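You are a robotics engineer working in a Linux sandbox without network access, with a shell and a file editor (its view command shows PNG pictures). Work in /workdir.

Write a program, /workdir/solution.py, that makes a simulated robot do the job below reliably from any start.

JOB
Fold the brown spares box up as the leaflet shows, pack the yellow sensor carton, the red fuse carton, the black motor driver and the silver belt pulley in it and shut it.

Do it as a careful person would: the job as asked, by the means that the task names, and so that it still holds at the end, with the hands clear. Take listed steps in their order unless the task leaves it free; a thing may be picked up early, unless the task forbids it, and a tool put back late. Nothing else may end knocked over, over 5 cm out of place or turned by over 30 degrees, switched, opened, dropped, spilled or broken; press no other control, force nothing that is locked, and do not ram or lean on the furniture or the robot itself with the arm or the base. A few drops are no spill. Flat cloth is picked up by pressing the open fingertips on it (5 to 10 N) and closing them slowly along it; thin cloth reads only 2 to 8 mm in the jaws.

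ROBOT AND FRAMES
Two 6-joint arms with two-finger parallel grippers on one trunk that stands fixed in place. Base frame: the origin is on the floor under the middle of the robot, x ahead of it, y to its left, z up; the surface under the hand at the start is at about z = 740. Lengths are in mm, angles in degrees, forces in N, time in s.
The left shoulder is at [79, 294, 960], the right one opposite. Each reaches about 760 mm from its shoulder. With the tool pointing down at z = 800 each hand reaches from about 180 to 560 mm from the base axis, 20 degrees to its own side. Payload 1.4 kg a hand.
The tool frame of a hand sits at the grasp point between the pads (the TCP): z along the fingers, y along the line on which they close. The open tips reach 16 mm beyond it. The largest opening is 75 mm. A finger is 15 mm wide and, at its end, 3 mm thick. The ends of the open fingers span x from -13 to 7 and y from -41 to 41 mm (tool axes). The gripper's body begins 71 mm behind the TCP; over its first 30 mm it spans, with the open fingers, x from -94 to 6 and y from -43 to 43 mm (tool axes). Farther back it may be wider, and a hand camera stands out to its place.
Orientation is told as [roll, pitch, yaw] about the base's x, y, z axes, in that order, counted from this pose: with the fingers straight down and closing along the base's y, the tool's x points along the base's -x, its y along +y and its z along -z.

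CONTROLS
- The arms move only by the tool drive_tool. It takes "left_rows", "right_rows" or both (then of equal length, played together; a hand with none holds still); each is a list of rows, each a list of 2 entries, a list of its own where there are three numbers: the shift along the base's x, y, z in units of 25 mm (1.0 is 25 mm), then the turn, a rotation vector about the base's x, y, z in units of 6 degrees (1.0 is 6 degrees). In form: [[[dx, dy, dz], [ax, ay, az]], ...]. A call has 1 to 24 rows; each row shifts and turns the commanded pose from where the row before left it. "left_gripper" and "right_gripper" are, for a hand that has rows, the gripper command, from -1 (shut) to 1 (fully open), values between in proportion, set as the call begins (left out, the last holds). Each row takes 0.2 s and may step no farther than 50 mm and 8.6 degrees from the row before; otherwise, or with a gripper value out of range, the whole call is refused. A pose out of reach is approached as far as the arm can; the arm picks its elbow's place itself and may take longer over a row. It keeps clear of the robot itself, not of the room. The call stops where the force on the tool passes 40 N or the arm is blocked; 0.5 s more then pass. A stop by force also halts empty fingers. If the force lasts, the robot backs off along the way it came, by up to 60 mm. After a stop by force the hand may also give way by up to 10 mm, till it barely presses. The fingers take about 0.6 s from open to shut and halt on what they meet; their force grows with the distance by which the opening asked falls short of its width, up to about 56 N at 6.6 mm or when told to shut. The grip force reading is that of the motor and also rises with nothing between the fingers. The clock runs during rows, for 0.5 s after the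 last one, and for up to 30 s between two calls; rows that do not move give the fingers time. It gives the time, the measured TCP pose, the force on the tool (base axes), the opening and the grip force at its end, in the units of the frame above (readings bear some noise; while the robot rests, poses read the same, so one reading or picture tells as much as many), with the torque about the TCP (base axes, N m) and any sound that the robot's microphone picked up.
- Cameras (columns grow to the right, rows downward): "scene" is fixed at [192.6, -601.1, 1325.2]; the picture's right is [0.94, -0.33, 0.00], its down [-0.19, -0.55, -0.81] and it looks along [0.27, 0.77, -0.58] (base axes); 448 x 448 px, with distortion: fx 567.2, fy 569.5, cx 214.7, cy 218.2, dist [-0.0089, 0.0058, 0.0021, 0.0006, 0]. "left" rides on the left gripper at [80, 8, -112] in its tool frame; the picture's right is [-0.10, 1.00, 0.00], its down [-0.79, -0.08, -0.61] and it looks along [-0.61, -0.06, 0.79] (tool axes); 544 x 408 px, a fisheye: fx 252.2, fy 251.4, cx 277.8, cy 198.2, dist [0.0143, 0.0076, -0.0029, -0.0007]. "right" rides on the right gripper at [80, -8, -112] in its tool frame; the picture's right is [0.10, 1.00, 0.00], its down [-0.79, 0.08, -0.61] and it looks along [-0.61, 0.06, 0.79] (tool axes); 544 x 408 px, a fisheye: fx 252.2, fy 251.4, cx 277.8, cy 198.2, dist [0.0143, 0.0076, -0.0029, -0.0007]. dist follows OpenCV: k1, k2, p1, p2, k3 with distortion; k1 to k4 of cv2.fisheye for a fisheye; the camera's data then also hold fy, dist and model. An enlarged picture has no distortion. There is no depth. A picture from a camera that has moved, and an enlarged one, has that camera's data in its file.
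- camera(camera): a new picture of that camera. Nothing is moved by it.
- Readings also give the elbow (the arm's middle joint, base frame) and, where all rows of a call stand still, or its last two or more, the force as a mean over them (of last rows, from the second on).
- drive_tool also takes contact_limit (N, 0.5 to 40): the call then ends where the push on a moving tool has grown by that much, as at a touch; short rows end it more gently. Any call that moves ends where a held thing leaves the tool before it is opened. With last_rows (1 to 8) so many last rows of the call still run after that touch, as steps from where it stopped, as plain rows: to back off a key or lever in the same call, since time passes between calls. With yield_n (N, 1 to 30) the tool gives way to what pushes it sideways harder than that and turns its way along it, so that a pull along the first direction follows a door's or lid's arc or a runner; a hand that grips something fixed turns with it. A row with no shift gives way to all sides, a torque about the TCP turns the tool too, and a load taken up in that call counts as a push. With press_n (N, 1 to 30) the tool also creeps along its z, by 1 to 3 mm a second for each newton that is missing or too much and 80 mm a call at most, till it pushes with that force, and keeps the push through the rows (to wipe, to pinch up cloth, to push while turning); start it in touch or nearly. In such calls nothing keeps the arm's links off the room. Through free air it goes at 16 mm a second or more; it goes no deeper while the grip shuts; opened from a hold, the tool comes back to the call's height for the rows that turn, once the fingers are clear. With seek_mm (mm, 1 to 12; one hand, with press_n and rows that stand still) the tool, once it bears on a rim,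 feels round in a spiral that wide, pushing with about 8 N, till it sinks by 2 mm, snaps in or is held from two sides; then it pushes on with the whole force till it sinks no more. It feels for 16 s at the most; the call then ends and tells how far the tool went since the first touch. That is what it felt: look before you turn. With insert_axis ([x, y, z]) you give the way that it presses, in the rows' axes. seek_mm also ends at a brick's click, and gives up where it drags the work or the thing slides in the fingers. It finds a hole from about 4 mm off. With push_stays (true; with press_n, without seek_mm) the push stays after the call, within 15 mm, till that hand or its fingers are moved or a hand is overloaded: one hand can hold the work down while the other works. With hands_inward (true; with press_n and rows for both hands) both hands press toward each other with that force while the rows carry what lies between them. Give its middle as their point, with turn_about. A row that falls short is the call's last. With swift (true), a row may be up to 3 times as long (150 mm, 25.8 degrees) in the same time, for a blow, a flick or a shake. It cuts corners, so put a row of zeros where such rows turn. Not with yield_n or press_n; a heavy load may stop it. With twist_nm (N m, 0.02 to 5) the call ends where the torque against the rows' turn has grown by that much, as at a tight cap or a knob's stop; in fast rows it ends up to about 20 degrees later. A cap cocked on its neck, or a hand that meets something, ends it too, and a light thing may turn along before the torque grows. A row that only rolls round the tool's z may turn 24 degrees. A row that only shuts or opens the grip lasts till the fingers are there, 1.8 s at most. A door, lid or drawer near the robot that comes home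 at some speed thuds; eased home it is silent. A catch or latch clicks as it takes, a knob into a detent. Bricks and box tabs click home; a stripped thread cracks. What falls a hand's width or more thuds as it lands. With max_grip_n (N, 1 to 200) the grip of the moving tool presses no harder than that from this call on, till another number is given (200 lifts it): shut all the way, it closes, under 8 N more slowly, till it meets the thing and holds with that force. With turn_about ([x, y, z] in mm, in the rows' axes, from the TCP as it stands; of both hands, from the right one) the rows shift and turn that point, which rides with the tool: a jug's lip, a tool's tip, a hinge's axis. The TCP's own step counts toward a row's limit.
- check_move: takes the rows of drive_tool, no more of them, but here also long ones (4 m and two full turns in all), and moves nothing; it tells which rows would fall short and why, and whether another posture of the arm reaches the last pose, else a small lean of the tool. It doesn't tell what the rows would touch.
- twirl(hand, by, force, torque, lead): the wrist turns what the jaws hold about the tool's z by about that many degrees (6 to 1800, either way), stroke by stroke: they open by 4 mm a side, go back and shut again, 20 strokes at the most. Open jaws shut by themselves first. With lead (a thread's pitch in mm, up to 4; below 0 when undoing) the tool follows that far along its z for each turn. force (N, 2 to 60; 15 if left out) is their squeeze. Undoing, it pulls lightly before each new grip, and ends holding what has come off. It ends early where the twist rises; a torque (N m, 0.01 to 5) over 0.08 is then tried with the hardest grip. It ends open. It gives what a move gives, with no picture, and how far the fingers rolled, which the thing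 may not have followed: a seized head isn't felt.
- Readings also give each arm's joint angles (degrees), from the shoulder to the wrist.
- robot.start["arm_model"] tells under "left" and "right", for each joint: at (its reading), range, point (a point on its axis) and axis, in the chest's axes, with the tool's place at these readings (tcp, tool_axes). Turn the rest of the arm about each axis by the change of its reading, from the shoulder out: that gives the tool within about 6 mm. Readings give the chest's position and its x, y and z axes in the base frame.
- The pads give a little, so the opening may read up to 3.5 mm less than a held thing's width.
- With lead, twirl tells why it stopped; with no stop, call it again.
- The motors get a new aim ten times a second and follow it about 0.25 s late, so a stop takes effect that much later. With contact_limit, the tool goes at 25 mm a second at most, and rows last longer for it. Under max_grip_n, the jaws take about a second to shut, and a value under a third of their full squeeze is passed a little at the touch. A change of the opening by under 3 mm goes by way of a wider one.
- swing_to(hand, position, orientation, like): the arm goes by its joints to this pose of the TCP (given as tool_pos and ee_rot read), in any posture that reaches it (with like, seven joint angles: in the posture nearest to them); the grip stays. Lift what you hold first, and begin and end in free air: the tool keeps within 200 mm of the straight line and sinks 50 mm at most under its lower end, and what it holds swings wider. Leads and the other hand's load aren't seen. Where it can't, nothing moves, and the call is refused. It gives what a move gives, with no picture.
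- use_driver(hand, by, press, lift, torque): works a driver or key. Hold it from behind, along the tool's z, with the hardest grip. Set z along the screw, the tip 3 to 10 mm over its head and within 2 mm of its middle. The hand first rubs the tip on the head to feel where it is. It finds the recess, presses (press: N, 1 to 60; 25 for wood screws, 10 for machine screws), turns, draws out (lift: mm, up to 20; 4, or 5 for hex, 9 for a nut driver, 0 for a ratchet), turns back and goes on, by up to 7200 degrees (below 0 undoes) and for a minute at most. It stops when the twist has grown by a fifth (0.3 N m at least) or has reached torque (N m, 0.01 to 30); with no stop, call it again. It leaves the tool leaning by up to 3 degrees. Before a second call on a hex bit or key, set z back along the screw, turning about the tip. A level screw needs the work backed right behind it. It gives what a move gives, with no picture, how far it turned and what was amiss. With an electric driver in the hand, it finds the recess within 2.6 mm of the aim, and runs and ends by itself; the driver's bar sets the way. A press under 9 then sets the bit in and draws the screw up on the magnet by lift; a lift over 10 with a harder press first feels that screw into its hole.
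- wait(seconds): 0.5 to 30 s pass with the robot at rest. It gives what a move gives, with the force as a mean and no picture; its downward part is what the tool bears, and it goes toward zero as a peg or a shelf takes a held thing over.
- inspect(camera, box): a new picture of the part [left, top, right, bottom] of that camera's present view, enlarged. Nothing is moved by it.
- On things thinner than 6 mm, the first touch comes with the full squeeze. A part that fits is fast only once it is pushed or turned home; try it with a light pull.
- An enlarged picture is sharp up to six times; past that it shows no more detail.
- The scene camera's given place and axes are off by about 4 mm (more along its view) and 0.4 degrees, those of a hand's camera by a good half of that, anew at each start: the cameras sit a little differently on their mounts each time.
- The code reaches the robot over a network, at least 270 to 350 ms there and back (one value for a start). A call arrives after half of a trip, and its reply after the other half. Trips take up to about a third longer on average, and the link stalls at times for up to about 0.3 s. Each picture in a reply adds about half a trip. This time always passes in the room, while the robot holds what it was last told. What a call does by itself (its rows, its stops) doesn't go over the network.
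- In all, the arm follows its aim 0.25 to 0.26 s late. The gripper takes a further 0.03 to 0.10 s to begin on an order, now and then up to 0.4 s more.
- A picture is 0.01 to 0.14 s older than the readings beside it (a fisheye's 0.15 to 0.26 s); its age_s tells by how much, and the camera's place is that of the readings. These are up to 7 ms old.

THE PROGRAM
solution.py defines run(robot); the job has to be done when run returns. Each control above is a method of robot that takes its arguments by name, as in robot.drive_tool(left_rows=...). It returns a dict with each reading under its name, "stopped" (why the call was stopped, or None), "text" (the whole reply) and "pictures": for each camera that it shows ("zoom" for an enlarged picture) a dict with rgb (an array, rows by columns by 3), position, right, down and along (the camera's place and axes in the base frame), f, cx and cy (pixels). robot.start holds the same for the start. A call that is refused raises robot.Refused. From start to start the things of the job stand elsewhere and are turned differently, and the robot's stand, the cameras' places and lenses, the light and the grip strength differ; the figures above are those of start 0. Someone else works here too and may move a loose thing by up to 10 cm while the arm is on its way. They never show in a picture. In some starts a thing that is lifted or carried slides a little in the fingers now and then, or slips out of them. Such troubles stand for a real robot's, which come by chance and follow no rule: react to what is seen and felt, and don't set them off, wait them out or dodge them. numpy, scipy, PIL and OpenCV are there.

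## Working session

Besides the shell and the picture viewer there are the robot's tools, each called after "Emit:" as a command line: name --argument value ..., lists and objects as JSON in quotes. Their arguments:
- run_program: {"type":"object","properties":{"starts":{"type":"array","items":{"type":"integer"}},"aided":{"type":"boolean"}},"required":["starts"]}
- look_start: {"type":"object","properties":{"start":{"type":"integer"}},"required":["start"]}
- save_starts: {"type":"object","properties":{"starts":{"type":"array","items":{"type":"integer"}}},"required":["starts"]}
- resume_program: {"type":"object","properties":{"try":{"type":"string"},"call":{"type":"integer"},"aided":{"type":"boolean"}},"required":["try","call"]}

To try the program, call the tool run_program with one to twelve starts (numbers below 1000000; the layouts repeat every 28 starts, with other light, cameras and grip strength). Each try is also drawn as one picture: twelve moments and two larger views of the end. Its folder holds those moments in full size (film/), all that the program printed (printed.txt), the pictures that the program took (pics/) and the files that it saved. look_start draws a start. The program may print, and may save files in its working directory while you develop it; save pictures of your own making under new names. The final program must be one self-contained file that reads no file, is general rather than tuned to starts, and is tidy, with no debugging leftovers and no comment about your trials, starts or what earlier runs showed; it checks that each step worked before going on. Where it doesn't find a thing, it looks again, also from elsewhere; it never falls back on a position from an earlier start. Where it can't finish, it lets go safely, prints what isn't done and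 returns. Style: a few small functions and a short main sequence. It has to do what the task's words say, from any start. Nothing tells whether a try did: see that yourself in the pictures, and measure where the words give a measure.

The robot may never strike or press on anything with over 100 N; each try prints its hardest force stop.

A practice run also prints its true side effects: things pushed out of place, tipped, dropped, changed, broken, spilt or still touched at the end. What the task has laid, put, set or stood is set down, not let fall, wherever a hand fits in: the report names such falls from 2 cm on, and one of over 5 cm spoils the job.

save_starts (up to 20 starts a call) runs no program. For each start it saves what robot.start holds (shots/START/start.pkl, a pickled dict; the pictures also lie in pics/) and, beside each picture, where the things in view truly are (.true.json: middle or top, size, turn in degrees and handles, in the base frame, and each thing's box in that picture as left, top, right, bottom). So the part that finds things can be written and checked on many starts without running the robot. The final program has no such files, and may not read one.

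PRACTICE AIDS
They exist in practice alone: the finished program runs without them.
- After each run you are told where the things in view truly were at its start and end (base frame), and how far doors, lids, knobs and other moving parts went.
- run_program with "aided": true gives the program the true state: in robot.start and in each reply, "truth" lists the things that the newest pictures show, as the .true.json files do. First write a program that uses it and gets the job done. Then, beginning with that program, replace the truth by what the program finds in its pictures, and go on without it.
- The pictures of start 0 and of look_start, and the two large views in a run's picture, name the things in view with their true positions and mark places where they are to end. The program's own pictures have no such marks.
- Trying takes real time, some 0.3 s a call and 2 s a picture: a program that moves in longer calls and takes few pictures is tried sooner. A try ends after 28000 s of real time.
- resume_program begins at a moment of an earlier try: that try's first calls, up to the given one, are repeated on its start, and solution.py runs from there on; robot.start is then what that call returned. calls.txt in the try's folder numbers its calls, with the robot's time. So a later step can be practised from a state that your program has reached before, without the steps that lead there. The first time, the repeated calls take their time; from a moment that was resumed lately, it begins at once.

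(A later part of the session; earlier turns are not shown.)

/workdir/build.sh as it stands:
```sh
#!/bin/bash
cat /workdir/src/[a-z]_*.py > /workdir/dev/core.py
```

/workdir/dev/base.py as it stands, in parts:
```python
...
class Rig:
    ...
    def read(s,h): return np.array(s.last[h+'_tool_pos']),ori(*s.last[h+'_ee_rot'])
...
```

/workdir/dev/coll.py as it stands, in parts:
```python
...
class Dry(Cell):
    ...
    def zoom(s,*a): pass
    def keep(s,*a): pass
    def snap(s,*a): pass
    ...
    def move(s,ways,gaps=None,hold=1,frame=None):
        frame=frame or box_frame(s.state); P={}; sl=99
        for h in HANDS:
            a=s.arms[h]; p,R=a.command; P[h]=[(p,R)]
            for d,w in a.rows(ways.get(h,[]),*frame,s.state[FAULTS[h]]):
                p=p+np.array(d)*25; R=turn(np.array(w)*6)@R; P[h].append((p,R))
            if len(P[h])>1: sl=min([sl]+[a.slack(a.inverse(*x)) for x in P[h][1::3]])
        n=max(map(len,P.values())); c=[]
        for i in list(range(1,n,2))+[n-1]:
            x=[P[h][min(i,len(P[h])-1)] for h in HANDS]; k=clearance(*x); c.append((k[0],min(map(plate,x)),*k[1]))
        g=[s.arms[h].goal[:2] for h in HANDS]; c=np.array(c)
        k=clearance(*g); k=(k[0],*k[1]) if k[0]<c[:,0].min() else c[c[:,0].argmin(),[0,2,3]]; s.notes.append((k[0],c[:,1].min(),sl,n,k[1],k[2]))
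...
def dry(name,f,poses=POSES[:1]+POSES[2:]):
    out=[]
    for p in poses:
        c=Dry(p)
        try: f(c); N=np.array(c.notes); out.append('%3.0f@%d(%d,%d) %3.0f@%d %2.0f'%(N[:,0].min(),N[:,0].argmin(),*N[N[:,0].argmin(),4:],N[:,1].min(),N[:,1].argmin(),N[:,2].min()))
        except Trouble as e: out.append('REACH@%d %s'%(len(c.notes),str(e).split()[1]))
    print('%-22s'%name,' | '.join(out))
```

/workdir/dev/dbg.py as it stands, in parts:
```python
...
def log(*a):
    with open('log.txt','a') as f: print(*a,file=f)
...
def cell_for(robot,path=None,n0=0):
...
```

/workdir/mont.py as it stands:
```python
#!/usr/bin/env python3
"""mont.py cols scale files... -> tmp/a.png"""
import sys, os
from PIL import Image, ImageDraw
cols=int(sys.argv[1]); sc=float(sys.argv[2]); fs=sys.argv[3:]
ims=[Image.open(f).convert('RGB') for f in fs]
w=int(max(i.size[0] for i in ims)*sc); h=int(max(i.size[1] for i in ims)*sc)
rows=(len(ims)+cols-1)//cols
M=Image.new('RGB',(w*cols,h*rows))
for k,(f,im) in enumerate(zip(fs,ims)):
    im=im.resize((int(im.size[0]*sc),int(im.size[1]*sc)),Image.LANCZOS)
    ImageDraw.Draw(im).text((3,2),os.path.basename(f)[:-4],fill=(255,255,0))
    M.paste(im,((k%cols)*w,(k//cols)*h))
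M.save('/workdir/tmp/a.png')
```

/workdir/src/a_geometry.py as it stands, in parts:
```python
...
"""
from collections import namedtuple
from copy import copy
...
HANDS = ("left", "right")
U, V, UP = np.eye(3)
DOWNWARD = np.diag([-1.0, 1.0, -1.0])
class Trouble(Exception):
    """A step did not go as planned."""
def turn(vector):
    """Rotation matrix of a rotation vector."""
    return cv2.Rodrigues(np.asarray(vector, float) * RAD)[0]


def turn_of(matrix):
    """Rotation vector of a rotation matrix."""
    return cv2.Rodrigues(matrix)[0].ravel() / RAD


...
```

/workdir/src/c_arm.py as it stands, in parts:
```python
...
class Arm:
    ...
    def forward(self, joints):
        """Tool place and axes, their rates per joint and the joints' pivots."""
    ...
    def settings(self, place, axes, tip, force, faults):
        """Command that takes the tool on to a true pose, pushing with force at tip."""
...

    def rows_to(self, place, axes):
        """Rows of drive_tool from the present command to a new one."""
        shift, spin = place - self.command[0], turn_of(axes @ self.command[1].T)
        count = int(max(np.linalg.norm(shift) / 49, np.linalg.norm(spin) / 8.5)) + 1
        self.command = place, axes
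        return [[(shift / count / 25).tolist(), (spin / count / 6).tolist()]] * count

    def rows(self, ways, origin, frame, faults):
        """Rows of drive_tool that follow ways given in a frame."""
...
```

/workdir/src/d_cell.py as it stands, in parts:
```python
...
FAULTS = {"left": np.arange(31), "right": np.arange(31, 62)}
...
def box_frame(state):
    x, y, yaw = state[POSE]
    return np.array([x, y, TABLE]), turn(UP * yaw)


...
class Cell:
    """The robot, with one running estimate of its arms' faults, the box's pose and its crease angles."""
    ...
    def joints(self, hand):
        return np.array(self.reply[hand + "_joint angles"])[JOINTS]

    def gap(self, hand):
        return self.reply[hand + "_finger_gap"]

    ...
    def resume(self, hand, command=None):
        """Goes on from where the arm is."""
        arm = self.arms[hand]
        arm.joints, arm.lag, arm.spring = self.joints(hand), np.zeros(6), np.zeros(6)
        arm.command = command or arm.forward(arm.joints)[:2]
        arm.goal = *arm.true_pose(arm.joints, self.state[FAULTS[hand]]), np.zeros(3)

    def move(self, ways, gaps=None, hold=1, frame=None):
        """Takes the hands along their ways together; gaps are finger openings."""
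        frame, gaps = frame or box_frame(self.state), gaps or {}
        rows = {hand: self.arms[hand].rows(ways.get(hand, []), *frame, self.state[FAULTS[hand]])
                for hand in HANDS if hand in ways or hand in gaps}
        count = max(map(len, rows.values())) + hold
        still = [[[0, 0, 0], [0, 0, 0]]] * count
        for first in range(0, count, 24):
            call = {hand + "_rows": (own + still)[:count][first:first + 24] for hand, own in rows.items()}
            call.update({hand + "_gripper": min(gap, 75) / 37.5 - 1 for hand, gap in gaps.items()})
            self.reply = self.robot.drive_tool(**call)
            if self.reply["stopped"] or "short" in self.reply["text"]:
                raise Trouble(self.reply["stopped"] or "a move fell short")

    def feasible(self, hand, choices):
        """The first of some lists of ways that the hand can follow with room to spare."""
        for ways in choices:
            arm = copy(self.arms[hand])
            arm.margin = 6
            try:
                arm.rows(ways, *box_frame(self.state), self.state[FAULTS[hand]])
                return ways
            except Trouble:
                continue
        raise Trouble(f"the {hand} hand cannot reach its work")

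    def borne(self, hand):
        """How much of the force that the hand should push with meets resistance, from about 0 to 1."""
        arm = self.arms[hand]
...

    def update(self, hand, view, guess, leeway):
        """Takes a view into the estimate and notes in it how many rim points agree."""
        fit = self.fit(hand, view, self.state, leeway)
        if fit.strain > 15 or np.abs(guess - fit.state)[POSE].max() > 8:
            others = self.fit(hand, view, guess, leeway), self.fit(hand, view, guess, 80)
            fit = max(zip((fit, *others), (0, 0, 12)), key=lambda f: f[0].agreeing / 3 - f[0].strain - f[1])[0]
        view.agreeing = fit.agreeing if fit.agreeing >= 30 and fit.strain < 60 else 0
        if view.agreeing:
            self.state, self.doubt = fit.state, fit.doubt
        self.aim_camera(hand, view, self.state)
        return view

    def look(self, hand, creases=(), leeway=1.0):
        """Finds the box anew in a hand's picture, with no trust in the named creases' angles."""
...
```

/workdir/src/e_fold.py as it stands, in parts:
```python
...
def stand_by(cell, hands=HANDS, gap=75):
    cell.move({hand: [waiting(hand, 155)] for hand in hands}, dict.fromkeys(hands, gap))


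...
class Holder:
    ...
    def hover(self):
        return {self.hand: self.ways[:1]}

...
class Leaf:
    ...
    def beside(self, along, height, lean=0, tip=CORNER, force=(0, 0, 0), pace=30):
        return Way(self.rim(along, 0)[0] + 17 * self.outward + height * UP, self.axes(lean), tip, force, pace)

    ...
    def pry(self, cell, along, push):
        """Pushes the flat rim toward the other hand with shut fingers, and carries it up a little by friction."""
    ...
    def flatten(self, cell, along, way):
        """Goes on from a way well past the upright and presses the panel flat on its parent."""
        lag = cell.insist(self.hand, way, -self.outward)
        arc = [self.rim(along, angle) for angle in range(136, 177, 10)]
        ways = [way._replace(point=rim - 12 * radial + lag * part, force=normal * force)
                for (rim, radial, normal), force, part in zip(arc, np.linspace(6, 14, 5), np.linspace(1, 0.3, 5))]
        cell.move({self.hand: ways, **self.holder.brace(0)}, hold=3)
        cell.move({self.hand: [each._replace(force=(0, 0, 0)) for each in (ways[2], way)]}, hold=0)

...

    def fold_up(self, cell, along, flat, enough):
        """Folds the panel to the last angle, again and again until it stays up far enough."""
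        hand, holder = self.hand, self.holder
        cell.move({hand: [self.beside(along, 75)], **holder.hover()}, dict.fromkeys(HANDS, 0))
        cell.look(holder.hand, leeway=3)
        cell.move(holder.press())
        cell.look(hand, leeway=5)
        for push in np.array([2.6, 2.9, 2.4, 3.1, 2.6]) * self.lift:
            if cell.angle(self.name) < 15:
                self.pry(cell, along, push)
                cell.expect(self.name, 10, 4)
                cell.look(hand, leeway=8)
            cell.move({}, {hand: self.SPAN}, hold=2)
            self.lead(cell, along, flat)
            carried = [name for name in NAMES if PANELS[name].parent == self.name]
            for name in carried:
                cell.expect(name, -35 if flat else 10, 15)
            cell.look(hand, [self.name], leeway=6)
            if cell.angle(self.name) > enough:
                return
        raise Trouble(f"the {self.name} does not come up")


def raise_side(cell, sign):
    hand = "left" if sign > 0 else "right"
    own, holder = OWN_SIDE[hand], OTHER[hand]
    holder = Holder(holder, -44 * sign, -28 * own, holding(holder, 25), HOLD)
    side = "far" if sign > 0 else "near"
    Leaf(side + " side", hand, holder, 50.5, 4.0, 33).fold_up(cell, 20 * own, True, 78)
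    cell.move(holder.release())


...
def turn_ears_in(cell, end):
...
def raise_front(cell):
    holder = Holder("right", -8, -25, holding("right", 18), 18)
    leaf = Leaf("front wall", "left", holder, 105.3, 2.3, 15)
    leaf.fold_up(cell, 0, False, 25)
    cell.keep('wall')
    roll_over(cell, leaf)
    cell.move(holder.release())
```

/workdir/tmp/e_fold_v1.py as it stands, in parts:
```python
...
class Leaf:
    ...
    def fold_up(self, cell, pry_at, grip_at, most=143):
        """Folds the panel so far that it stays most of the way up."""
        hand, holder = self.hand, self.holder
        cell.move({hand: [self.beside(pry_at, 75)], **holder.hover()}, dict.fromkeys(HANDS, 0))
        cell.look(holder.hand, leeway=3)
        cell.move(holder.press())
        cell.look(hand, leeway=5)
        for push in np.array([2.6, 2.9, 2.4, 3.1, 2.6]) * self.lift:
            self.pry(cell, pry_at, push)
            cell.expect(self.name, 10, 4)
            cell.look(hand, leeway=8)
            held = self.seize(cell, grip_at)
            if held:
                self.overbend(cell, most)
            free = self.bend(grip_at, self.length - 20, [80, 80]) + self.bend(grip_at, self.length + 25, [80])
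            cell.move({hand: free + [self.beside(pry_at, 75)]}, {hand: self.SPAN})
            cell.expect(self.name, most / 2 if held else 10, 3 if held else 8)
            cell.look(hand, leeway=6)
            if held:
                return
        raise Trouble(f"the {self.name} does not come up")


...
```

Emit:
resume_program --try "037_start10" --call 26 --aided true

```text
start 10: the program crashed; ended at 166 s after 46 calls; force stops 0; side effects: spares box lid is still touched; spares box right front ear is still touched; picture: runs/049_start10/film.png
truly, at the start (base frame, mm): brown spares box middle [367.0, 24.0, 741.0], turned 157.0 degrees; yellow sensor carton middle [565.0, 170.0, 750.0], turned 21.0 degrees; brown spares box inside top [367.0, 22.0, 743.0], turned 157.0 degrees; red fuse carton middle [617.0, 71.0, 750.0], turned 158.0 degrees; black motor driver middle [631.0, -19.0, 749.0], turned -92.0 degrees; silver belt pulley middle [624.0, -140.0, 750.0], turned -59.0 degrees; yellow plug middle [303.0, -431.0, 746.0], turned -90.0 degrees; yellow plug middle [303.0, -471.0, 746.0], turned -90.0 degrees; yellow plug middle [303.0, -391.0, 746.0], turned -90.0 degrees; yellow plug middle [303.0, -511.0, 746.0], turned -90.0 degrees; brown spares box right front ear middle [307.0, 161.0, 741.0], turned to -0.0 degrees (shut 90.0, open 0.0); brown spares box right side middle [267.0, 67.0, 741.0], turned to -0.0 degrees (shut 90.0, open 0.0); yellow lead middle [460.0, -432.0, 743.0]; yellow lead middle [460.0, -472.0, 743.0]; brown spares box front wall middle [408.0, 118.0, 741.0], turned to -0.0 degrees (shut 90.0, open 0.0); brown spares box wall top middle [419.0, 144.0, 741.0], turned to -0.0 degrees (shut 90.0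, open 0.0)
truly, at the end (base frame, mm): brown spares box middle [410.0, 63.0, 742.0], turned -180.0 degrees; yellow sensor carton middle [582.0, 172.0, 750.0], turned 14.0 degrees; brown spares box inside top [410.0, 61.0, 744.0], turned -180.0 degrees; red fuse carton middle [617.0, 71.0, 750.0], turned 158.0 degrees; black motor driver middle [631.0, -19.0, 749.0], turned -92.0 degrees; silver belt pulley middle [624.0, -140.0, 750.0], turned -59.0 degrees; brown spares box right front ear middle [315.0, 164.0, 766.0], turned to -16.5 degrees (shut 90.0, open 0.0); brown spares box lid middle [411.0, -137.0, 741.0], turned to 0.8 degrees (shut 90.0, open 0.0); brown spares box back wall middle [410.0, -40.0, 742.0], turned to -1.0 degrees (shut 90.0, open 0.0); brown spares box right lid wing middle [312.0, -140.0, 742.0], turned to 0.1 degrees (shut 90.0, open 0.0); brown spares box front wall middle [410.0, 165.0, 742.0], turned to 0.3 degrees (shut 90.0, open 0.0); brown spares box left lid wing middle [510.0, -139.0, 742.0], turned to 0.1 degrees (shut 90.0, open 0.0); brown spares box wall top middle [410.0, 194.0, 742.0], turned to -0.0 degrees (shut 90.0, open 0.0); brown spares box right side middle [324.0, 62.0, 768.0], turned to 84.5 degrees (shut 90.0, open 0.0); brown spares box inner wall middle [409.0, 222.0, 742.0], turned to 0.0 degrees (shut 90.0, open 0.0); brown spares box lid flap middle [411.0, -229.0, 742.0], turned to 0.0 degrees (shut 90.0, open 0.0)
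truly, parts that move: brown spares box right front ear turns from 90 (shut) to 0 (open) degrees: -0 at the start, -71.8 to 0.1 on the way, -16.5 at the end; brown spares box right side turns from 90 (shut) to 0 (open) degrees: -0 at the start, -0 to 160.1 on the way, 84.5 at the end; brown spares box front wall turns from 90 (shut) to 0 (open) degrees: -0 at the start, -0 to 0.3 on the way, 0.3 at the end; brown spares box wall top turns from 90 (shut) to 0 (open) degrees: -0 at the start, -0 to -0 on the way, -0 at the end; brown spares box inner wall turns from 90 (shut) to 0 (open) degrees: 0 at the start, 0 to 0 on the way, 0 at the end; brown spares box lid turns from 90 (shut) to 0 (open) degrees: -0 at the start, -0.1 to 0.8 on the way, 0.8 at the end; brown spares box back wall turns from 90 (shut) to 0 (open) degrees: 0 at the start, -1 to 0.1 on the way, -1 at the end; brown spares box right lid wing turns from 90 (shut) to 0 (open) degrees: 0 at the start, 0 to 0.1 on the way, 0.1 at the end
Traceback (most recent call last):
  File "solution.py", line 7, in run
    turn_ears_in(c,'front'); c.keep('fears')
    ~~~~~~~~~~~~^^^^^^^^^^^
  File "/workdir/dev/core.py", line 859, in turn_ears_in
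    turn_ear_in(cell, name, worker)
    ~~~~~~~~~~~^^^^^^^^^^^^^^^^^^^^
  File "/workdir/dev/core.py", line 842, in turn_ear_in
    cell.move({hand: [ways[0]._replace(pace=6), *ways[1:], ways[-1]]}, hold=0)
    ~~~~~~~~~^^^^^^^^^^^^^^^^^^^^^^^^^^^^^^^^^^^^^^^^^^^^^^^^^^^^^^^^^^^^^^^^^
  File "/workdir/dev/dbg.py", line 32, in move
    try: Cell.move(s,ways,gaps,hold,frame)
         ~~~~~~~~~^^^^^^^^^^^^^^^^^^^^^^^^
  File "/workdir/dev/core.py", line 483, in move
    raise Trouble(self.reply["stopped"] or "a move fell short")
core.Trouble: stopped in row 8 (left hand): the held thing left the tool; the commanded pose is now the measured one
```

```bash
cd /workdir; ./lg
```

```text
/workdir/runs/049_start10
t54 l(152,20,75)e(1,1,5) r(-44,-28,75)e(-1,-2,-4)| L1 r 232 (401,62,1)|t58 r(-44,-28,3)e(-7,-1,-3) b0.9| L2 l 163 (400,58,1)|t62 l(138,20,0)e(7,2,-1) b1.0|t66 l(126,20,30)e(2,0,-1) b0.9 r(-44,-28,3)e(-6,1,0) b0.9 FS=34|t68 l(152,20,75)e(-2,1,-4) r(-44,-28,3)e(-5,0,-1) b0.9 FS=12| L3 l 150 (402,55,1) FS=10|t70|t78 l(64,20,31)e(-11,5,-2) g40 b0.7 r(-44,-28,3)e(-7,4,-1) b0.9 FS=136 FFE=-3 FBE=-3|t81 l(46,20,6)e(-1,3,13) g40 b1.1 r(-44,-28,3)e(-7,3,-1) b0.9 FS=150 FFE=-37 FBE=-37|t83 l(64,20,31)e(11,-2,8) g40 FS=100 FFE=-33 FBE=-33|t85 l(152,20,75)e(8,-3,7) g40 r(-44,-28,3)e(-7,3,-1) b0.9 FS=84| L4 l 178 (402,58,1) FS=87 FFE=-32 FBE=-35|t88 r(-44,-28,75)e(3,4,1)|t92 r(-152,-20,75)e(-2,-1,-2) l(44,28,75)e(-4,2,-6)| L5 l 224 (401,60,1)|t96 l(44,28,3)e(-7,1,-3) b0.9 FS=81| L6 r 128 (400,62,1)|t100 r(-138,-20,0)e(-14,-5,-3) b1.3|t104 r(-126,-20,30)e(86,24,20) b0.1 l(44,28,3)e(-5,-2,-4) b0.9 (409,62,741,0,0) NS=9|t107 r(-152,-20,75)e(1,3,2) l(44,28,3)e(-7,0,-3) b0.9| L7 r 126 (402,64,1) NS=9|t109|t117 r(-64,-20,31)e(9,-4,1) g40 b0.6 l(44,28,3)e(-7,-1,-4) b0.9 NS=129 FFE=-31|t120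 r(-46,-20,6)e(6,-1,10) g40 b1.1 l(44,28,3)e(-5,-1,-2) b0.9 NS=160 NBE=-72 NFE=-72|t122 r(-64,-20,31)e(-1,2,1) g40 NS=119 NBE=-36 NFE=-36|t124 r(-152,-20,75)e(2,2,0) g40 l(44,28,3)e(-6,-1,-2) b0.9 NS=83| L8 r 146 (404,64,1) NS=82 NFE=-35 NBE=-34|t127 l(44,28,75)e(3,-1,0)| zoom|KEEP sides call 59|t132 l(0,100,115)e(-2,1,-1) r(0,-170,75)e(-1,-2,3)|t134 r(0,-170,3)e(-3,-4,-3) b0.9| L9 l 253 (405,60,1) FFE=-30 NS=84 NBE=-37|t138 l(106,105,28)e(-1,2,3) g46|t140|t148 l(61,39,27)e(3,-2,5) g6.6 FFE=147 FS=87|t151 l(43,80,28)e(-5,3,-2) g6.2 FFE=76 FS=84|t156 l(0,100,115)e(-2,2,0) g30| L10 l 176 (404,59,1) FFE=75|t161 l(-109,103,28)e(-1,1,2) g46|t163|TROUBLE stopped in row 8 (left hand): the held thing left the tool; the commanded pose is now the measured one []|
080_zoom 
```

```bash
cd /workdir; python - <<'EOF'
s=open('src/c_arm.py').read()
a=s.index('    def rows_to(self')
s=s[:a]+'''    def commands(self, ways, origin, frame, faults):
        """Poses to command, one a row, so that the tool follows ways given in a frame."""
        poses = []
        for way in ways:
            place, axes, force = self.goal
            tip = np.array(way.tip, float)
            start, end, push = place + axes @ tip, origin + frame @ way.point, frame @ way.force
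            spin = turn_of(frame @ way.axes @ axes.T)
            count = 1 + int(max(np.linalg.norm(end - start) / way.pace, np.linalg.norm(spin) / 7,
                                np.linalg.norm((push - force) / [2, 2, 5])))
            for part in np.arange(1, count + 1) / count:
                tilted = turn(spin * part) @ axes
                self.goal = start + (end - start) * part - tilted @ tip, tilted, force + (push - force) * part
                poses.append(self.settings(*self.goal[:2], tip, self.goal[2], faults))
        return poses


def within_rows(start, poses):
    """The poses, with more between those that lie farther apart than a row may step."""
    path = []
    for (place, axes), end in zip([start] + poses, poses):
        shift, spin = end[0] - place, turn_of(end[1] @ axes.T)
        count = int(max(np.linalg.norm(shift) / 49, np.linalg.norm(spin) / 8.5)) + 1
        path += [(place + shift * part, turn(spin * part) @ axes) for part in np.arange(1, count + 1) / count]
    return path


def rows_of(path):
    """Rows of drive_tool that lead from the first pose of a path through the others."""
    return [[((b[0] - a[0]) / 25).tolist(), (turn_of(b[1] @ a[1].T) / 6).tolist()] for a, b in zip(path, path[1:])]
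'''
open('src/c_arm.py','w').write(s)
s=open('src/d_cell.py').read()
a=s.index('    def move(self'); b=s.index('    def feasible(')
s=s[:a]+'''    def move(self, ways, gaps=None, hold=1, frame=None):
        """Takes the hands along their ways together, then rests for some rows; gaps are finger openings."""
        frame, gaps = frame or box_frame(self.state), gaps or {}
        arms = {hand: copy(self.arms[hand]) for hand in HANDS if hand in ways or hand in gaps}
        paths = {hand: arm.commands(ways.get(hand, []), *frame, self.state[FAULTS[hand]]) for hand, arm in arms.items()}
        self.arms.update(arms)
        while any(paths.values()) or hold:
            paths, hold = self.drive(paths, gaps, hold), 0

    def drive(self, paths, gaps, hold):
        """Commands as much of the paths as one call takes, and returns what is left of them."""
        starts = {hand: self.arms[hand].command for hand in paths}
        paths = {hand: [starts[hand]] + within_rows(starts[hand], path) for hand, path in paths.items()}
        count = max(map(len, paths.values())) + hold
        paths = {hand: (path + path[-1:] * count)[:count] for hand, path in paths.items()}
        self.reply = self.robot.drive_tool(**{hand + "_rows": rows_of(path[:25]) for hand, path in paths.items()},
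                                           **{hand + "_gripper": gap / 37.5 - 1 for hand, gap in gaps.items()})
        stopped, done = self.reply["stopped"], min(24, count - 1)
        for hand, path in paths.items():
            self.arms[hand].command = self.reading(hand) if stopped else path[done]
        if stopped and "held thing left" in stopped:
            row = re.search(r"row (\\d+)", stopped)
            done = max(1, int(row[1]) - 1) if row else done - 1
        elif stopped or "short" in self.reply["text"]:
            raise Trouble(stopped or "a move fell short")
        return {hand: path[done + 1:] for hand, path in paths.items()}

'''+s[b:]
s=s.replace("arm.rows(ways, *box_frame","arm.commands(ways, *box_frame")
s=s.replace('''    def gap(self, hand):''','''    def reading(self, hand):
        """The tool's place and axes as the robot reads them."""
        roll, pitch, yaw = self.reply[hand + "_ee_rot"]
        return np.array(self.reply[hand + "_tool_pos"], float), turn(UP * yaw) @ turn(V * pitch) @ turn(U * roll) @ DOWNWARD

    def gap(self, hand):''')
s=s.replace("command or arm.forward(arm.joints)[:2]","command or self.reading(hand)")
open('src/d_cell.py','w').write(s)
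s=open('src/a_geometry.py').read()
s=s.replace('from collections import','import re\nfrom collections import')
open('src/a_geometry.py','w').write(s)
s=open('dev/coll.py').read()
s=s.replace('''            for d,w in a.rows(ways.get(h,[]),*frame,s.state[FAULTS[h]]):
                p=p+np.array(d)*25; R=turn(np.array(w)*6)@R; P[h].append((p,R))
''','''            P[h]+=within_rows(a.command,a.commands(ways.get(h,[]),*frame,s.state[FAULTS[h]])); a.command=P[h][-1]
''')
open('dev/coll.py','w').write(s)
s=open('src/e_fold.py').read()
s=s.replace("np.linspace(6, 14, 5)","np.linspace(6, 17, 5)")
s=s.replace("def fold_up(self, cell, along, flat, enough):","def fold_up(self, cell, pry_at, along, flat, enough):").replace("self.pry(cell, along, push)","self.pry(cell, pry_at, push)")
s=s.replace("cell.move({hand: [self.beside(along, 75)], **holder.hover()}","cell.move({hand: [self.beside(pry_at, 75)], **holder.hover()}")
s=s.replace("fold_up(cell, 20 * own, True, 78)","fold_up(cell, -8 * own, 20 * own, True, 76)").replace("fold_up(cell, 0, False, 25)","fold_up(cell, 0, 0, False, 25)")
open('src/e_fold.py','w').write(s)
EOF
./build.sh; python - <<'EOF'
import sys; sys.path.insert(0,'/workdir/dev')
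from coll import *
import coll
class R: start=coll._st
c=Cell(R)
for h in HANDS:
    p,A=c.reading(h); p2,A2=c.arms[h].forward(c.joints(h))[:2]; print(p-p2,turn_of(A@A2.T))
P=[(380,70,0),(368,85,7),(400,55,-6),(402,63,10)]
for s in (1,-1): dry('side%d'%s,lambda c:raise_side(c,s),P)
EOF
cat > solution.py <<'EOF'
import sys; sys.path.insert(0,'/workdir/dev')
from dbg import *
def run(robot):
    c=cell_for(robot,'049/sides')
    turn_ears_in(c,'front'); c.keep('fears')
    turn_ears_in(c,'back'); stand_by(c); c.look('left'); c.zoom(); c.keep('ears')
    raise_front(c); stand_by(c); c.snap('left'); c.zoom(); c.keep('front')
EOF
sed -n 58,61p runs/049_start10/calls.txt | cut -c1-150
```

```text
[0.11823637 0.04103415 0.37186413] [-0.01279453 -0.06247575  0.00374417]
[-0.13297312 -0.3259791   0.2615638 ] [-0.01682408 -0.07540027 -0.00923113]
side1                   16@3(7,19)  30@7 10 |  19@3(7,19)  28@7 26 | REACH@0 left |  17@3(7,19)  66@4 19
side-1                  18@3(13,6)   5@6 39 |  18@3(13,6)  -5@6 39 |  18@3(13,6)  26@6 38 |  18@3(13,6)  30@6 39
58 126.8 s drive_tool
59 127.2 s inspect
60 131.6 s drive_tool
61 134.5 s drive_tool
```

Emit:
resume_program --try "049_start10" --call 59 --aided true

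```text
start 10: the program crashed; ended at 394 s after 102 calls; force stops 0; side effects: spares box is still touched; picture: runs/050_start10/film.png
truly, at the start (base frame, mm): brown spares box middle [367.0, 24.0, 741.0], turned 157.0 degrees; yellow sensor carton middle [565.0, 170.0, 750.0], turned 21.0 degrees; brown spares box inside top [367.0, 22.0, 743.0], turned 157.0 degrees; red fuse carton middle [617.0, 71.0, 750.0], turned 158.0 degrees; black motor driver middle [631.0, -19.0, 749.0], turned -92.0 degrees; silver belt pulley middle [624.0, -140.0, 750.0], turned -59.0 degrees; yellow plug middle [303.0, -431.0, 746.0], turned -90.0 degrees; yellow plug middle [303.0, -471.0, 746.0], turned -90.0 degrees; yellow plug middle [303.0, -391.0, 746.0], turned -90.0 degrees; yellow plug middle [303.0, -511.0, 746.0], turned -90.0 degrees; brown spares box right front ear middle [307.0, 161.0, 741.0], turned to -0.0 degrees (shut 90.0, open 0.0); brown spares box right side middle [267.0, 67.0, 741.0], turned to -0.0 degrees (shut 90.0, open 0.0); yellow lead middle [460.0, -432.0, 743.0]; yellow lead middle [460.0, -472.0, 743.0]; brown spares box front wall middle [408.0, 118.0, 741.0], turned to -0.0 degrees (shut 90.0, open 0.0); brown spares box wall top middle [419.0, 144.0, 741.0], turned to -0.0 degrees (shut 90.0, open 0.0)
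truly, at the end (base frame, mm): brown spares box middle [398.0, 70.0, 741.0], turned -176.0 degrees; yellow sensor carton middle [582.0, 172.0, 750.0], turned 14.0 degrees; brown spares box inside top [398.0, 68.0, 743.0], turned -176.0 degrees; red fuse carton middle [617.0, 71.0, 750.0], turned 158.0 degrees; black motor driver middle [631.0, -19.0, 749.0], turned -92.0 degrees; silver belt pulley middle [624.0, -140.0, 750.0], turned -59.0 degrees; brown spares box back wall middle [406.0, -32.0, 741.0], turned to 0.1 degrees (shut 90.0, open 0.0); brown spares box right back ear middle [345.0, -14.0, 770.0], turned to 75.7 degrees (shut 90.0, open 0.0); brown spares box left back ear middle [463.0, -5.0, 770.0], turned to 76.0 degrees (shut 90.0, open 0.0); brown spares box right side middle [312.0, 64.0, 767.0], turned to 83.3 degrees (shut 90.0, open 0.0); brown spares box left side middle [485.0, 77.0, 767.0], turned to 83.9 degrees (shut 90.0, open 0.0); brown spares box right front ear middle [334.0, 145.0, 770.0], turned to 77.7 degrees (shut 90.0, open 0.0); brown spares box left front ear middle [451.0, 155.0, 770.0], turned to 74.9 degrees (shut 90.0, open 0.0); brown spares box front wall middle [391.0, 172.0, 742.0], turned to 0.7 degrees (shut 90.0, open 0.0); brown spares box inner wall middle [386.0, 229.0, 743.0], turned to 0.2 degrees (shut 90.0, open 0.0); brown spares box wall top middle [389.0, 201.0, 742.0], turned to -0.0 degrees (shut 90.0, open 0.0)
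truly, parts that move: brown spares box right front ear turns from 90 (shut) to 0 (open) degrees: -0 at the start, -73.8 to 146.3 on the way, 77.7 at the end; brown spares box right side turns from 90 (shut) to 0 (open) degrees: -0 at the start, -0 to 160.3 on the way, 83.3 at the end; brown spares box front wall turns from 90 (shut) to 0 (open) degrees: -0 at the start, -2 to 0.8 on the way, 0.7 at the end; brown spares box wall top turns from 90 (shut) to 0 (open) degrees: -0 at the start, -0.1 to 0.4 on the way, -0 at the end; brown spares box inner wall turns from 90 (shut) to 0 (open) degrees: 0 at the start, 0 to 1 on the way, 0.2 at the end; brown spares box lid turns from 90 (shut) to 0 (open) degrees: -0 at the start, -0.1 to 0.5 on the way, -0.1 at the end; brown spares box back wall turns from 90 (shut) to 0 (open) degrees: 0 at the start, -0.6 to 0.5 on the way, 0.1 at the end; brown spares box right lid wing turns from 90 (shut) to 0 (open) degrees: 0 at the start, 0 to 0.3 on the way, 0.2 at the end
Traceback (most recent call last):
  File "solution.py", line 7, in run
    raise_front(c); stand_by(c); c.snap('left'); c.zoom(); c.keep('front')
    ~~~~~~~~~~~^^^
  File "/workdir/dev/core.py", line 915, in raise_front
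    leaf.fold_up(cell, 0, 0, False, 25)
    ~~~~~~~~~~~~^^^^^^^^^^^^^^^^^^^^^^^
  File "/workdir/dev/core.py", line 829, in fold_up
    raise Trouble(f"the {self.name} does not come up")
core.Trouble: the front wall does not come up
```

```bash
cd /workdir; ./lg
```

```text
/workdir/runs/050_start10
t130 l(0,100,115)e(-2,0,-1) r(0,-170,75)e(-1,-2,3)|t133 r(0,-170,3)e(-3,-4,-3) b0.9| L1 l 253 (405,60,1) FFE=-30 NS=84 NBE=-37|t137 l(106,105,28)e(-1,1,3) g46|t139|t147 l(61,39,27)e(2,-3,5) g7.1 FFE=147 FS=87|t150 l(43,80,27)e(-5,2,-1) g6.1 FFE=76 FS=84|t155 l(0,100,115)e(-2,2,0) g30| L2 l 179 (404,59,1) FFE=78|t161 l(-109,103,28)e(-2,0,2) g47|t162|t167 l(-52,100,28)e(-5,3,1) g6.5 NFE=45 NS=87|t170 l(-73,113,28)e(-2,2,1) g6.5 NFE=15|t172 l(0,100,115)e(1,-1,4) g29 NFE=7| L3 l 166 (405,60,1) NFE=8|t181 l(-82,110,28)e(-2,1,0) g46 NS=84|t183|t191 l(-66,46,27)e(-1,-4,-2) g6.6 (413,65,742,-1,0) NFE=146 NS=88|t194 l(-51,70,28)e(-2,3,-3) g6.4 NFE=92 NS=83|t199 l(0,100,115)e(-3,2,-2) g30 NFE=78| L4 l 169 (407,62,0) NFE=81|t202 r(0,-170,75)e(1,0,1)|KEEP fears call 84|t204 r(0,-100,115)e(-2,5,5) l(0,162,75)e(-1,3,2)|t207 l(0,162,3)e(-7,3,-5) b0.8| L5 r 217 (408,62,-1) FBE=-31|t211 r(106,-105,28)e(-1,-3,0) g46|t212 FBE=-31|t221 r(61,-39,27)e(3,4,4) g7.1 FBE=147 FS=87|t224 r(43,-80,28)e(-1,2,3) g6.5 FBE=78|t229 r(0,-100,115)e(-2,-1,-5) g30| L6 r 190 (407,63,-1) FBE=78|t234 r(-109,-103,28)e(0,-1,2) g46|t235 FW=-2|t242 r(-45,-87,28)e(-3,-7,-1) g6.3 NBE=60 NS=87|t244 r(-65,-110,28)e(-2,-4,-3) g6.3 NBE=24|t247 r(0,-100,115)e(0,-2,2) g30 NBE=20 NS=84| L7 r 172 (409,62,-1) NS=86 NBE=21|t256 r(-73,-108,28)e(-3,-2,-1) g45|t257|t263 r(-66,-46,27)e(2,1,0) g7.4 (410,63,742,3,0) NBE=141 NS=90 FBE=76 FS=84|t266 r(-52,-67,28)e(-2,-5,-4) g6.4 (398,69,742,4,0) NBE=89 FW=-0 NS=92|t270 r(0,-100,115)e(-1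,-3,-5) g30 NBE=76| L8 r 183 (395,67,4) NBE=75|t274 l(0,162,75)e(45,-11,28)|t275 l(0,155,115)e(43,-15,29) r(0,-155,115)e(0,-3,-3)| L9 l 274 (394,67,5)| zoom|KEEP ears call 112|t280 l(0,199,75)e(39,-10,40) r(-8,-25,75)e(-4,-3,-3) NS=83| L10 r 210 (391,69,5) FFE=76|t284 r(-8,-25,3)e(-3,0,-2) b0.9| L11 l 107 (391,69,5)|t288 l(0,185,0)e(35,-15,30) b1.4|t291 l(0,163,62)e(45,-44,32) b0.2 r(-8,-25,3)e(-2,-1,-2) b0.9|t294 l(0,199,75)e(39,-6,27) r(-8,-25,3)e(-3,0,-2) b0.9| L12 l 105 (392,69,5)|t296|t303 l(0,76,77)e(44,-20,41) g40 b-0.0 r(-8,-25,3)e(-3,0,-2) b0.9|t306 l(0,199,75)e(35,-7,31) g40 r(-8,-25,3)e(-3,-1,-2) b0.9| L13 l 108 (391,70,5)|t310 l(0,185,0)e(38,-14,33) b1.6|t313 l(0,163,62)e(47,-48,35) b0.2 r(-8,-25,3)e(-2,-1,-2) b0.9|t315 l(0,199,75)e(40,-4,29) r(-8,-25,3)e(-3,0,-2) b0.9| L14 l 107 (391,69,5) WT=-1|t318|t325 l(0,76,77)e(43,-17,43) g40 b0.0 r(-8,-25,3)e(-3,0,-2) b0.9|t328 l(0,199,75)e(34,-4,31) g40 r(-8,-25,3)e(-2,-1,-2) b0.9| L15 l 108 (390,69,5) WT=1|t331 l(0,185,0)e(36,-12,33) b1.7|t335 l(0,163,62)e(47,-40,35) b0.2 r(-8,-25,3)e(-1,0,-2) b0.9|t337 l(0,199,75)e(37,-2,29) r(-8,-25,3)e(-1,0,-1) b0.9| L16 l 107 (392,68,5)|t339|t347 l(0,76,77)e(45,-16,44) g40 b0.1 r(-8,-25,3)e(-3,1,-2) b0.9|t349 l(0,199,75)e(35,-5,33) g40 r(-8,-25,3)e(-2,-1,-2) b0.9| L17 l 107 (390,70,5) WT=1|t353 l(0,185,0)e(35,-10,33) b1.8|t357 l(0,163,62)e(48,-44,37) b0.3 r(-8,-25,3)e(-1,-1,-3) b0.9|t359 l(0,199,75)e(39,-1,30) r(-8,-25,3)e(-1,0,-1) b0.9| L18 l 107 (391,69,5)|t361|t369 l(0,76,77)e(45,-13,45) g40 b0.2 r(-8,-25,3)e(-2,0,-3) b0.9|t371 l(0,199,75)e(35,-3,31) g40 r(-8,-25,3)e(-1,-1,-2) b0.9| L19 l 108 (390,70,5)|t375 l(0,185,0)e(39,-9,37) b2.0|t378 l(0,163,62)e(47,-37,37) b0.3 r(-8,-25,3)e(-1,-1,-2) b0.9|t381 l(0,199,75)e(38,0,32) r(-8,-25,3)e(-1,0,-2) b0.9| L20 l 109 (391,69,5)|t383|t391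 l(0,76,77)e(46,-11,47) g40 b0.3 r(-8,-25,3)e(-2,0,-2) b0.9|t393 l(0,199,75)e(33,1,35) g40 r(-8,-25,3)e(-2,-1,-2) b0.9| L21 l 109 (390,70,5) WT=1|
081_zoom 146_zoom 
```

```bash
cd /workdir; python - <<'EOF'
s=open('src/d_cell.py').read()
a=s.index('        stopped, done = self.reply["stopped"]'); b=s.index('    def feasible(')
s=s[:a]+'''        stopped, done = self.reply["stopped"], min(24, count - 1)
        if stopped:
            row = re.search(r"row (\\d+)", stopped)
            done = max(1, int(row[1]) - 1) if row else done - 1
            paths = {hand: paths.get(hand, [self.arms[hand].command] * count) for hand in HANDS}
        for hand, path in paths.items():
            self.arms[hand].command = self.reading(hand) if stopped else path[done]
        if "held thing left" not in stopped if stopped else "short" in self.reply["text"]:
            raise Trouble(stopped or "a move fell short")
        return {hand: path[done + 1:] or path[-1:] * bool(stopped) for hand, path in paths.items()}

'''+s[b:]
open('src/d_cell.py','w').write(s)
s=open('dev/dbg.py').read()
s=s.replace('''    def update(s''','''    def drive(s,*a):
        r=Cell.drive(s,*a)
        if s.reply['stopped']: log('[left tool]')
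        return r
    def update(s''')
open('dev/dbg.py','w').write(s)
EOF
./build.sh
cat > solution.py <<'EOF'
import sys; sys.path.insert(0,'/workdir/dev')
from dbg import *
def run(robot):
    c=cell_for(robot,'050/fears')
    turn_ears_in(c,'back'); stand_by(c); c.look('left'); c.zoom(); c.keep('ears')
    try: raise_front(c)
    except Trouble as e: log(e)
    stand_by(c); c.snap('left'); c.zoom(); c.keep('front')
EOF
sed -i 's/for push in np.array(\[2.6, 2.9, 2.4, 3.1, 2.6\])/for push in np.array([2.6, 2.9, 2.4])/' src/e_fold.py; ./build.sh
```

```text
(no output)
```

Emit:
resume_program --try "050_start10" --call 84 --aided true

```text
start 10: the program ran to its end; ended at 378 s after 75 calls; force stops 0; side effects: none; picture: runs/051_start10/film.png
truly, at the start (base frame, mm): brown spares box middle [367.0, 24.0, 741.0], turned 157.0 degrees; yellow sensor carton middle [565.0, 170.0, 750.0], turned 21.0 degrees; brown spares box inside top [367.0, 22.0, 743.0], turned 157.0 degrees; red fuse carton middle [617.0, 71.0, 750.0], turned 158.0 degrees; black motor driver middle [631.0, -19.0, 749.0], turned -92.0 degrees; silver belt pulley middle [624.0, -140.0, 750.0], turned -59.0 degrees; yellow plug middle [303.0, -431.0, 746.0], turned -90.0 degrees; yellow plug middle [303.0, -471.0, 746.0], turned -90.0 degrees; yellow plug middle [303.0, -391.0, 746.0], turned -90.0 degrees; yellow plug middle [303.0, -511.0, 746.0], turned -90.0 degrees; brown spares box right front ear middle [307.0, 161.0, 741.0], turned to -0.0 degrees (shut 90.0, open 0.0); brown spares box right side middle [267.0, 67.0, 741.0], turned to -0.0 degrees (shut 90.0, open 0.0); yellow lead middle [460.0, -432.0, 743.0]; yellow lead middle [460.0, -472.0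, 743.0]; brown spares box front wall middle [408.0, 118.0, 741.0], turned to -0.0 degrees (shut 90.0, open 0.0); brown spares box wall top middle [419.0, 144.0, 741.0], turned to -0.0 degrees (shut 90.0, open 0.0)
truly, at the end (base frame, mm): brown spares box middle [420.0, 61.0, 741.0], turned 180.0 degrees; yellow sensor carton middle [582.0, 172.0, 750.0], turned 14.0 degrees; brown spares box inside top [420.0, 59.0, 743.0], turned 180.0 degrees; red fuse carton middle [617.0, 71.0, 750.0], turned 158.0 degrees; black motor driver middle [631.0, -19.0, 749.0], turned -92.0 degrees; silver belt pulley middle [624.0, -140.0, 750.0], turned -59.0 degrees; brown spares box inner wall middle [420.0, 165.0, 814.0], turned to 18.2 degrees (shut 90.0, open 0.0); brown spares box wall top middle [420.0, 169.0, 786.0], turned to 28.3 degrees (shut 90.0, open 0.0); brown spares box right back ear middle [359.0, -19.0, 771.0], turned to 77.2 degrees (shut 90.0, open 0.0); brown spares box front wall middle [420.0, 153.0, 762.0], turned to 52.7 degrees (shut 90.0, open 0.0); brown spares box back wall middle [420.0, -42.0, 742.0], turned to 0.1 degrees (shut 90.0, open 0.0); brown spares box lid middle [420.0, -139.0, 742.0], turned to -0.2 degrees (shut 90.0, open 0.0); brown spares box left back ear middle [480.0, -19.0, 771.0], turned to 76.5 degrees (shut 90.0, open 0.0); brown spares box right front ear middle [361.0, 139.0, 771.0], turned to 80.6 degrees (shut 90.0, open 0.0); brown spares box left front ear middle [480.0, 139.0, 771.0], turned to 80.5 degrees (shut 90.0, open 0.0); brown spares box right lid wing middle [321.0, -142.0, 742.0], turned to 0.2 degrees (shut 90.0, open 0.0)
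truly, parts that move: brown spares box right front ear turns from 90 (shut) to 0 (open) degrees: -0 at the start, -36.6 to 144.1 on the way, 80.6 at the end; brown spares box right side turns from 90 (shut) to 0 (open) degrees: -0 at the start, -0 to 88.5 on the way, 80.9 at the end; brown spares box front wall turns from 90 (shut) to 0 (open) degrees: -0 at the start, -2.2 to 94.3 on the way, 52.7 at the end; brown spares box wall top turns from 90 (shut) to 0 (open) degrees: -0 at the start, -0.7 to 53 on the way, 28.3 at the end; brown spares box left side turns from 90 (shut) to 0 (open) degrees: 80.8 at the start, 75.5 to 87.6 on the way, 80.8 at the end; brown spares box left front ear turns from 90 (shut) to 0 (open) degrees: -30.5 at the start, -30.5 to 147.2 on the way, 80.5 at the end; brown spares box right back ear turns from 90 (shut) to 0 (open) degrees: -36.6 at the start, -36.6 to 144.2 on the way, 77.2 at the end; brown spares box inner wall turns from 90 (shut) to 0 (open) degrees: 0 at the start, -0.8 to 27.2 on the way, 18.2 at the end
```

```bash
cd /workdir; ./lg
```

```text
/workdir/runs/051_start10
t203 r(0,-100,115)e(-4,5,3) l(0,162,75)e(-2,4,1)|t206 l(0,162,3)e(-8,3,-6) b0.8| L1 r 216 (410,62,-1) FBE=-31|t210 r(106,-105,28)e(0,-3,1) g46|t212 FBE=-30|t220 r(61,-39,27)e(3,6,4) g6.7 FBE=149 FS=87|t224 r(43,-80,28)e(-4,-2,-3) g6.1 FBE=78|t228 r(0,-100,115)e(0,-2,-4) g30 FS=85| L2 r 193 (409,63,-1) FBE=78|t233 r(-109,-103,28)e(-1,-2,1) g46|t235 FW=-2|[left tool]|t241 r(-45,-87,28)e(-3,-7,0) g6.7 NBE=59 NS=88|t244 r(-65,-110,28)e(-1,-2,-1) g6.7 NBE=24|t247 r(0,-100,115)e(2,-1,4) g30 NBE=20 NS=84| L3 r 173 (410,62,-1) NS=86 NBE=20|t255 r(-74,-108,28)e(-3,-1,0) g45|t257|t263 r(-66,-46,27)e(2,4,-2) g7.6 (418,63,742,0,0) NBE=144|t265 r(-52,-67,28)e(0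,-6,-6) g6.2 NBE=94|t270 r(0,-100,115)e(-2,-1,-4) g30 NBE=77 NS=82| L4 r 182 (415,60,0) NS=84 NBE=81|t273 l(0,162,75)e(-3,0,-2)|t275 l(0,155,115)e(0,-3,-2) r(0,-155,115)e(-1,-2,-4)| L5 l 169 (415,60,1)| zoom|KEEP ears call 112|t280 l(0,199,75)e(-2,1,-4) r(-8,-25,75)e(-3,-1,-1)| L6 r 207 (412,62,1) FFE=76|t284 r(-8,-25,3)e(-6,-2,-3) b0.9 FW=-0| L7 l 185 (414,63,1)|t288 l(0,185,0)e(-6,-5,-4) b0.5|t291 l(0,163,62)e(4,-39,-4) b0.0 r(-8,-25,3)e(-8,-4,-3) b0.9|t293 l(0,199,75)e(1,2,-2) r(-8,-25,3)e(-8,-4,-2) b0.9| L8 l 175 (415,62,1)|t296|t304 l(0,76,77)e(-1,-18,5) g40 b-0.0 r(-8,-25,3)e(-8,-2,-2) b0.9|t306 l(0,199,75)e(-2,-1,0) g40 r(-8,-25,3)e(-7,-4,-2) b0.9| L9 l 190 (413,62,1)|t310 l(0,185,0)e(-5,-5,-4) b0.5|t314 l(0,163,62)e(5,-44,-3) b0.0 r(-8,-25,3)e(-7,-3,-2) b0.9|t316 l(0,199,75)e(2,2,-1) r(-8,-25,3)e(-7,-3,-2) b0.9| L10 l 180 (414,62,1)|t318|t326 l(0,76,77)e(-1,-19,4) g40 b-0.0 r(-8,-25,3)e(-7,-2,-2) b0.9|t328 l(0,199,75)e(-1,-2,-1) g40 r(-8,-25,3)e(-6,-4,-2) b0.9| L11 l 169 (413,63,1) WT=2|t332 l(0,185,0)e(-5,-3,-4) b0.6|t336 l(0,163,62)e(-5,-8,-2) b0.7 r(-8,-25,3)e(-6,-4,-3) b0.9 IW=13 WT=14 FW=26|t338 l(0,199,75)e(2,2,0) r(-8,-25,3)e(-5,-3,-1) b0.9 IW=0 WT=-0 FW=6| L12 l 175 (413,61,0) FW=6 WT=0|t340|t348 l(0,76,76)e(-1,-9,4) g40 b0.4 r(-8,-25,3)e(-6,-2,-2) b0.9 (419,61,741,0,0) IW=6 WT=7 FW=91 NS=78 FFE=91 NFE=91 FS=78|t350 l(0,199,75)e(-2,0,-2) g40 r(-8,-25,3)e(-4,-3,-1) b0.9 IW=1 WT=1 NFE=78 FW=44 FFE=76| L13 l 91 (411,66,-1) FW=44 WT=5|KEEP wall call 143|t353 l(0,171,60)e(0,1,0) g35|t355 l(0,115,78)e(0,-10,2) g35 b0.3 FW=67 FFE=82 NFE=83 FS=76|t356 l(0,76,87)e(-2,-12,1) g35 b0.3 IW=5 WT=6 FW=91 FFE=92 NFE=91|t358 l(0,58,82)e(-3,-9,3) g35 b0.4 IW=10 WT=12 FW=94 FFE=106 NFE=107|t359 l(0,46,69)e(-3,-9,4) g35 b0.9 IW=13 WT=34|t360 l(0,41,52)e(-4,-12,13) g35 b1.5 WT=50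 FFE=111 NFE=110 FS=78|t362 l(0,41,35)e(-4,-15,24) g35 b2.5 IW=23 FFE=113 NFE=113|t363 l(0,44,29)e(-5,-17,29) g35 b3.1 IW=26 FS=80| zoom NS=80|t365 l(0,73,26)e(1,-16,25) g7 WT=53 FFE=116 NFE=116| zoom|t370 l(0,100,115)e(-2,-1,-3) g40 IW=18 WT=28 FW=53 NFE=81 FFE=81|t373 r(-8,-25,75)e(5,-2,1)|t377 l(0,155,115)e(-2,2,-3) r(0,-155,115)e(-1,1,-3)| snap| zoom|KEEP front call 159|
147_zoom 192_zoom 194_zoom 200_zoom 
```

```bash
cd /workdir; ./mont.py 2 1 runs/051_start10/pics/192_zoom.png runs/051_start10/pics/194_zoom.png; python -c "
from PIL import Image; print(Image.open('tmp/a.png').size)"
```

```text
(896, 448)
```

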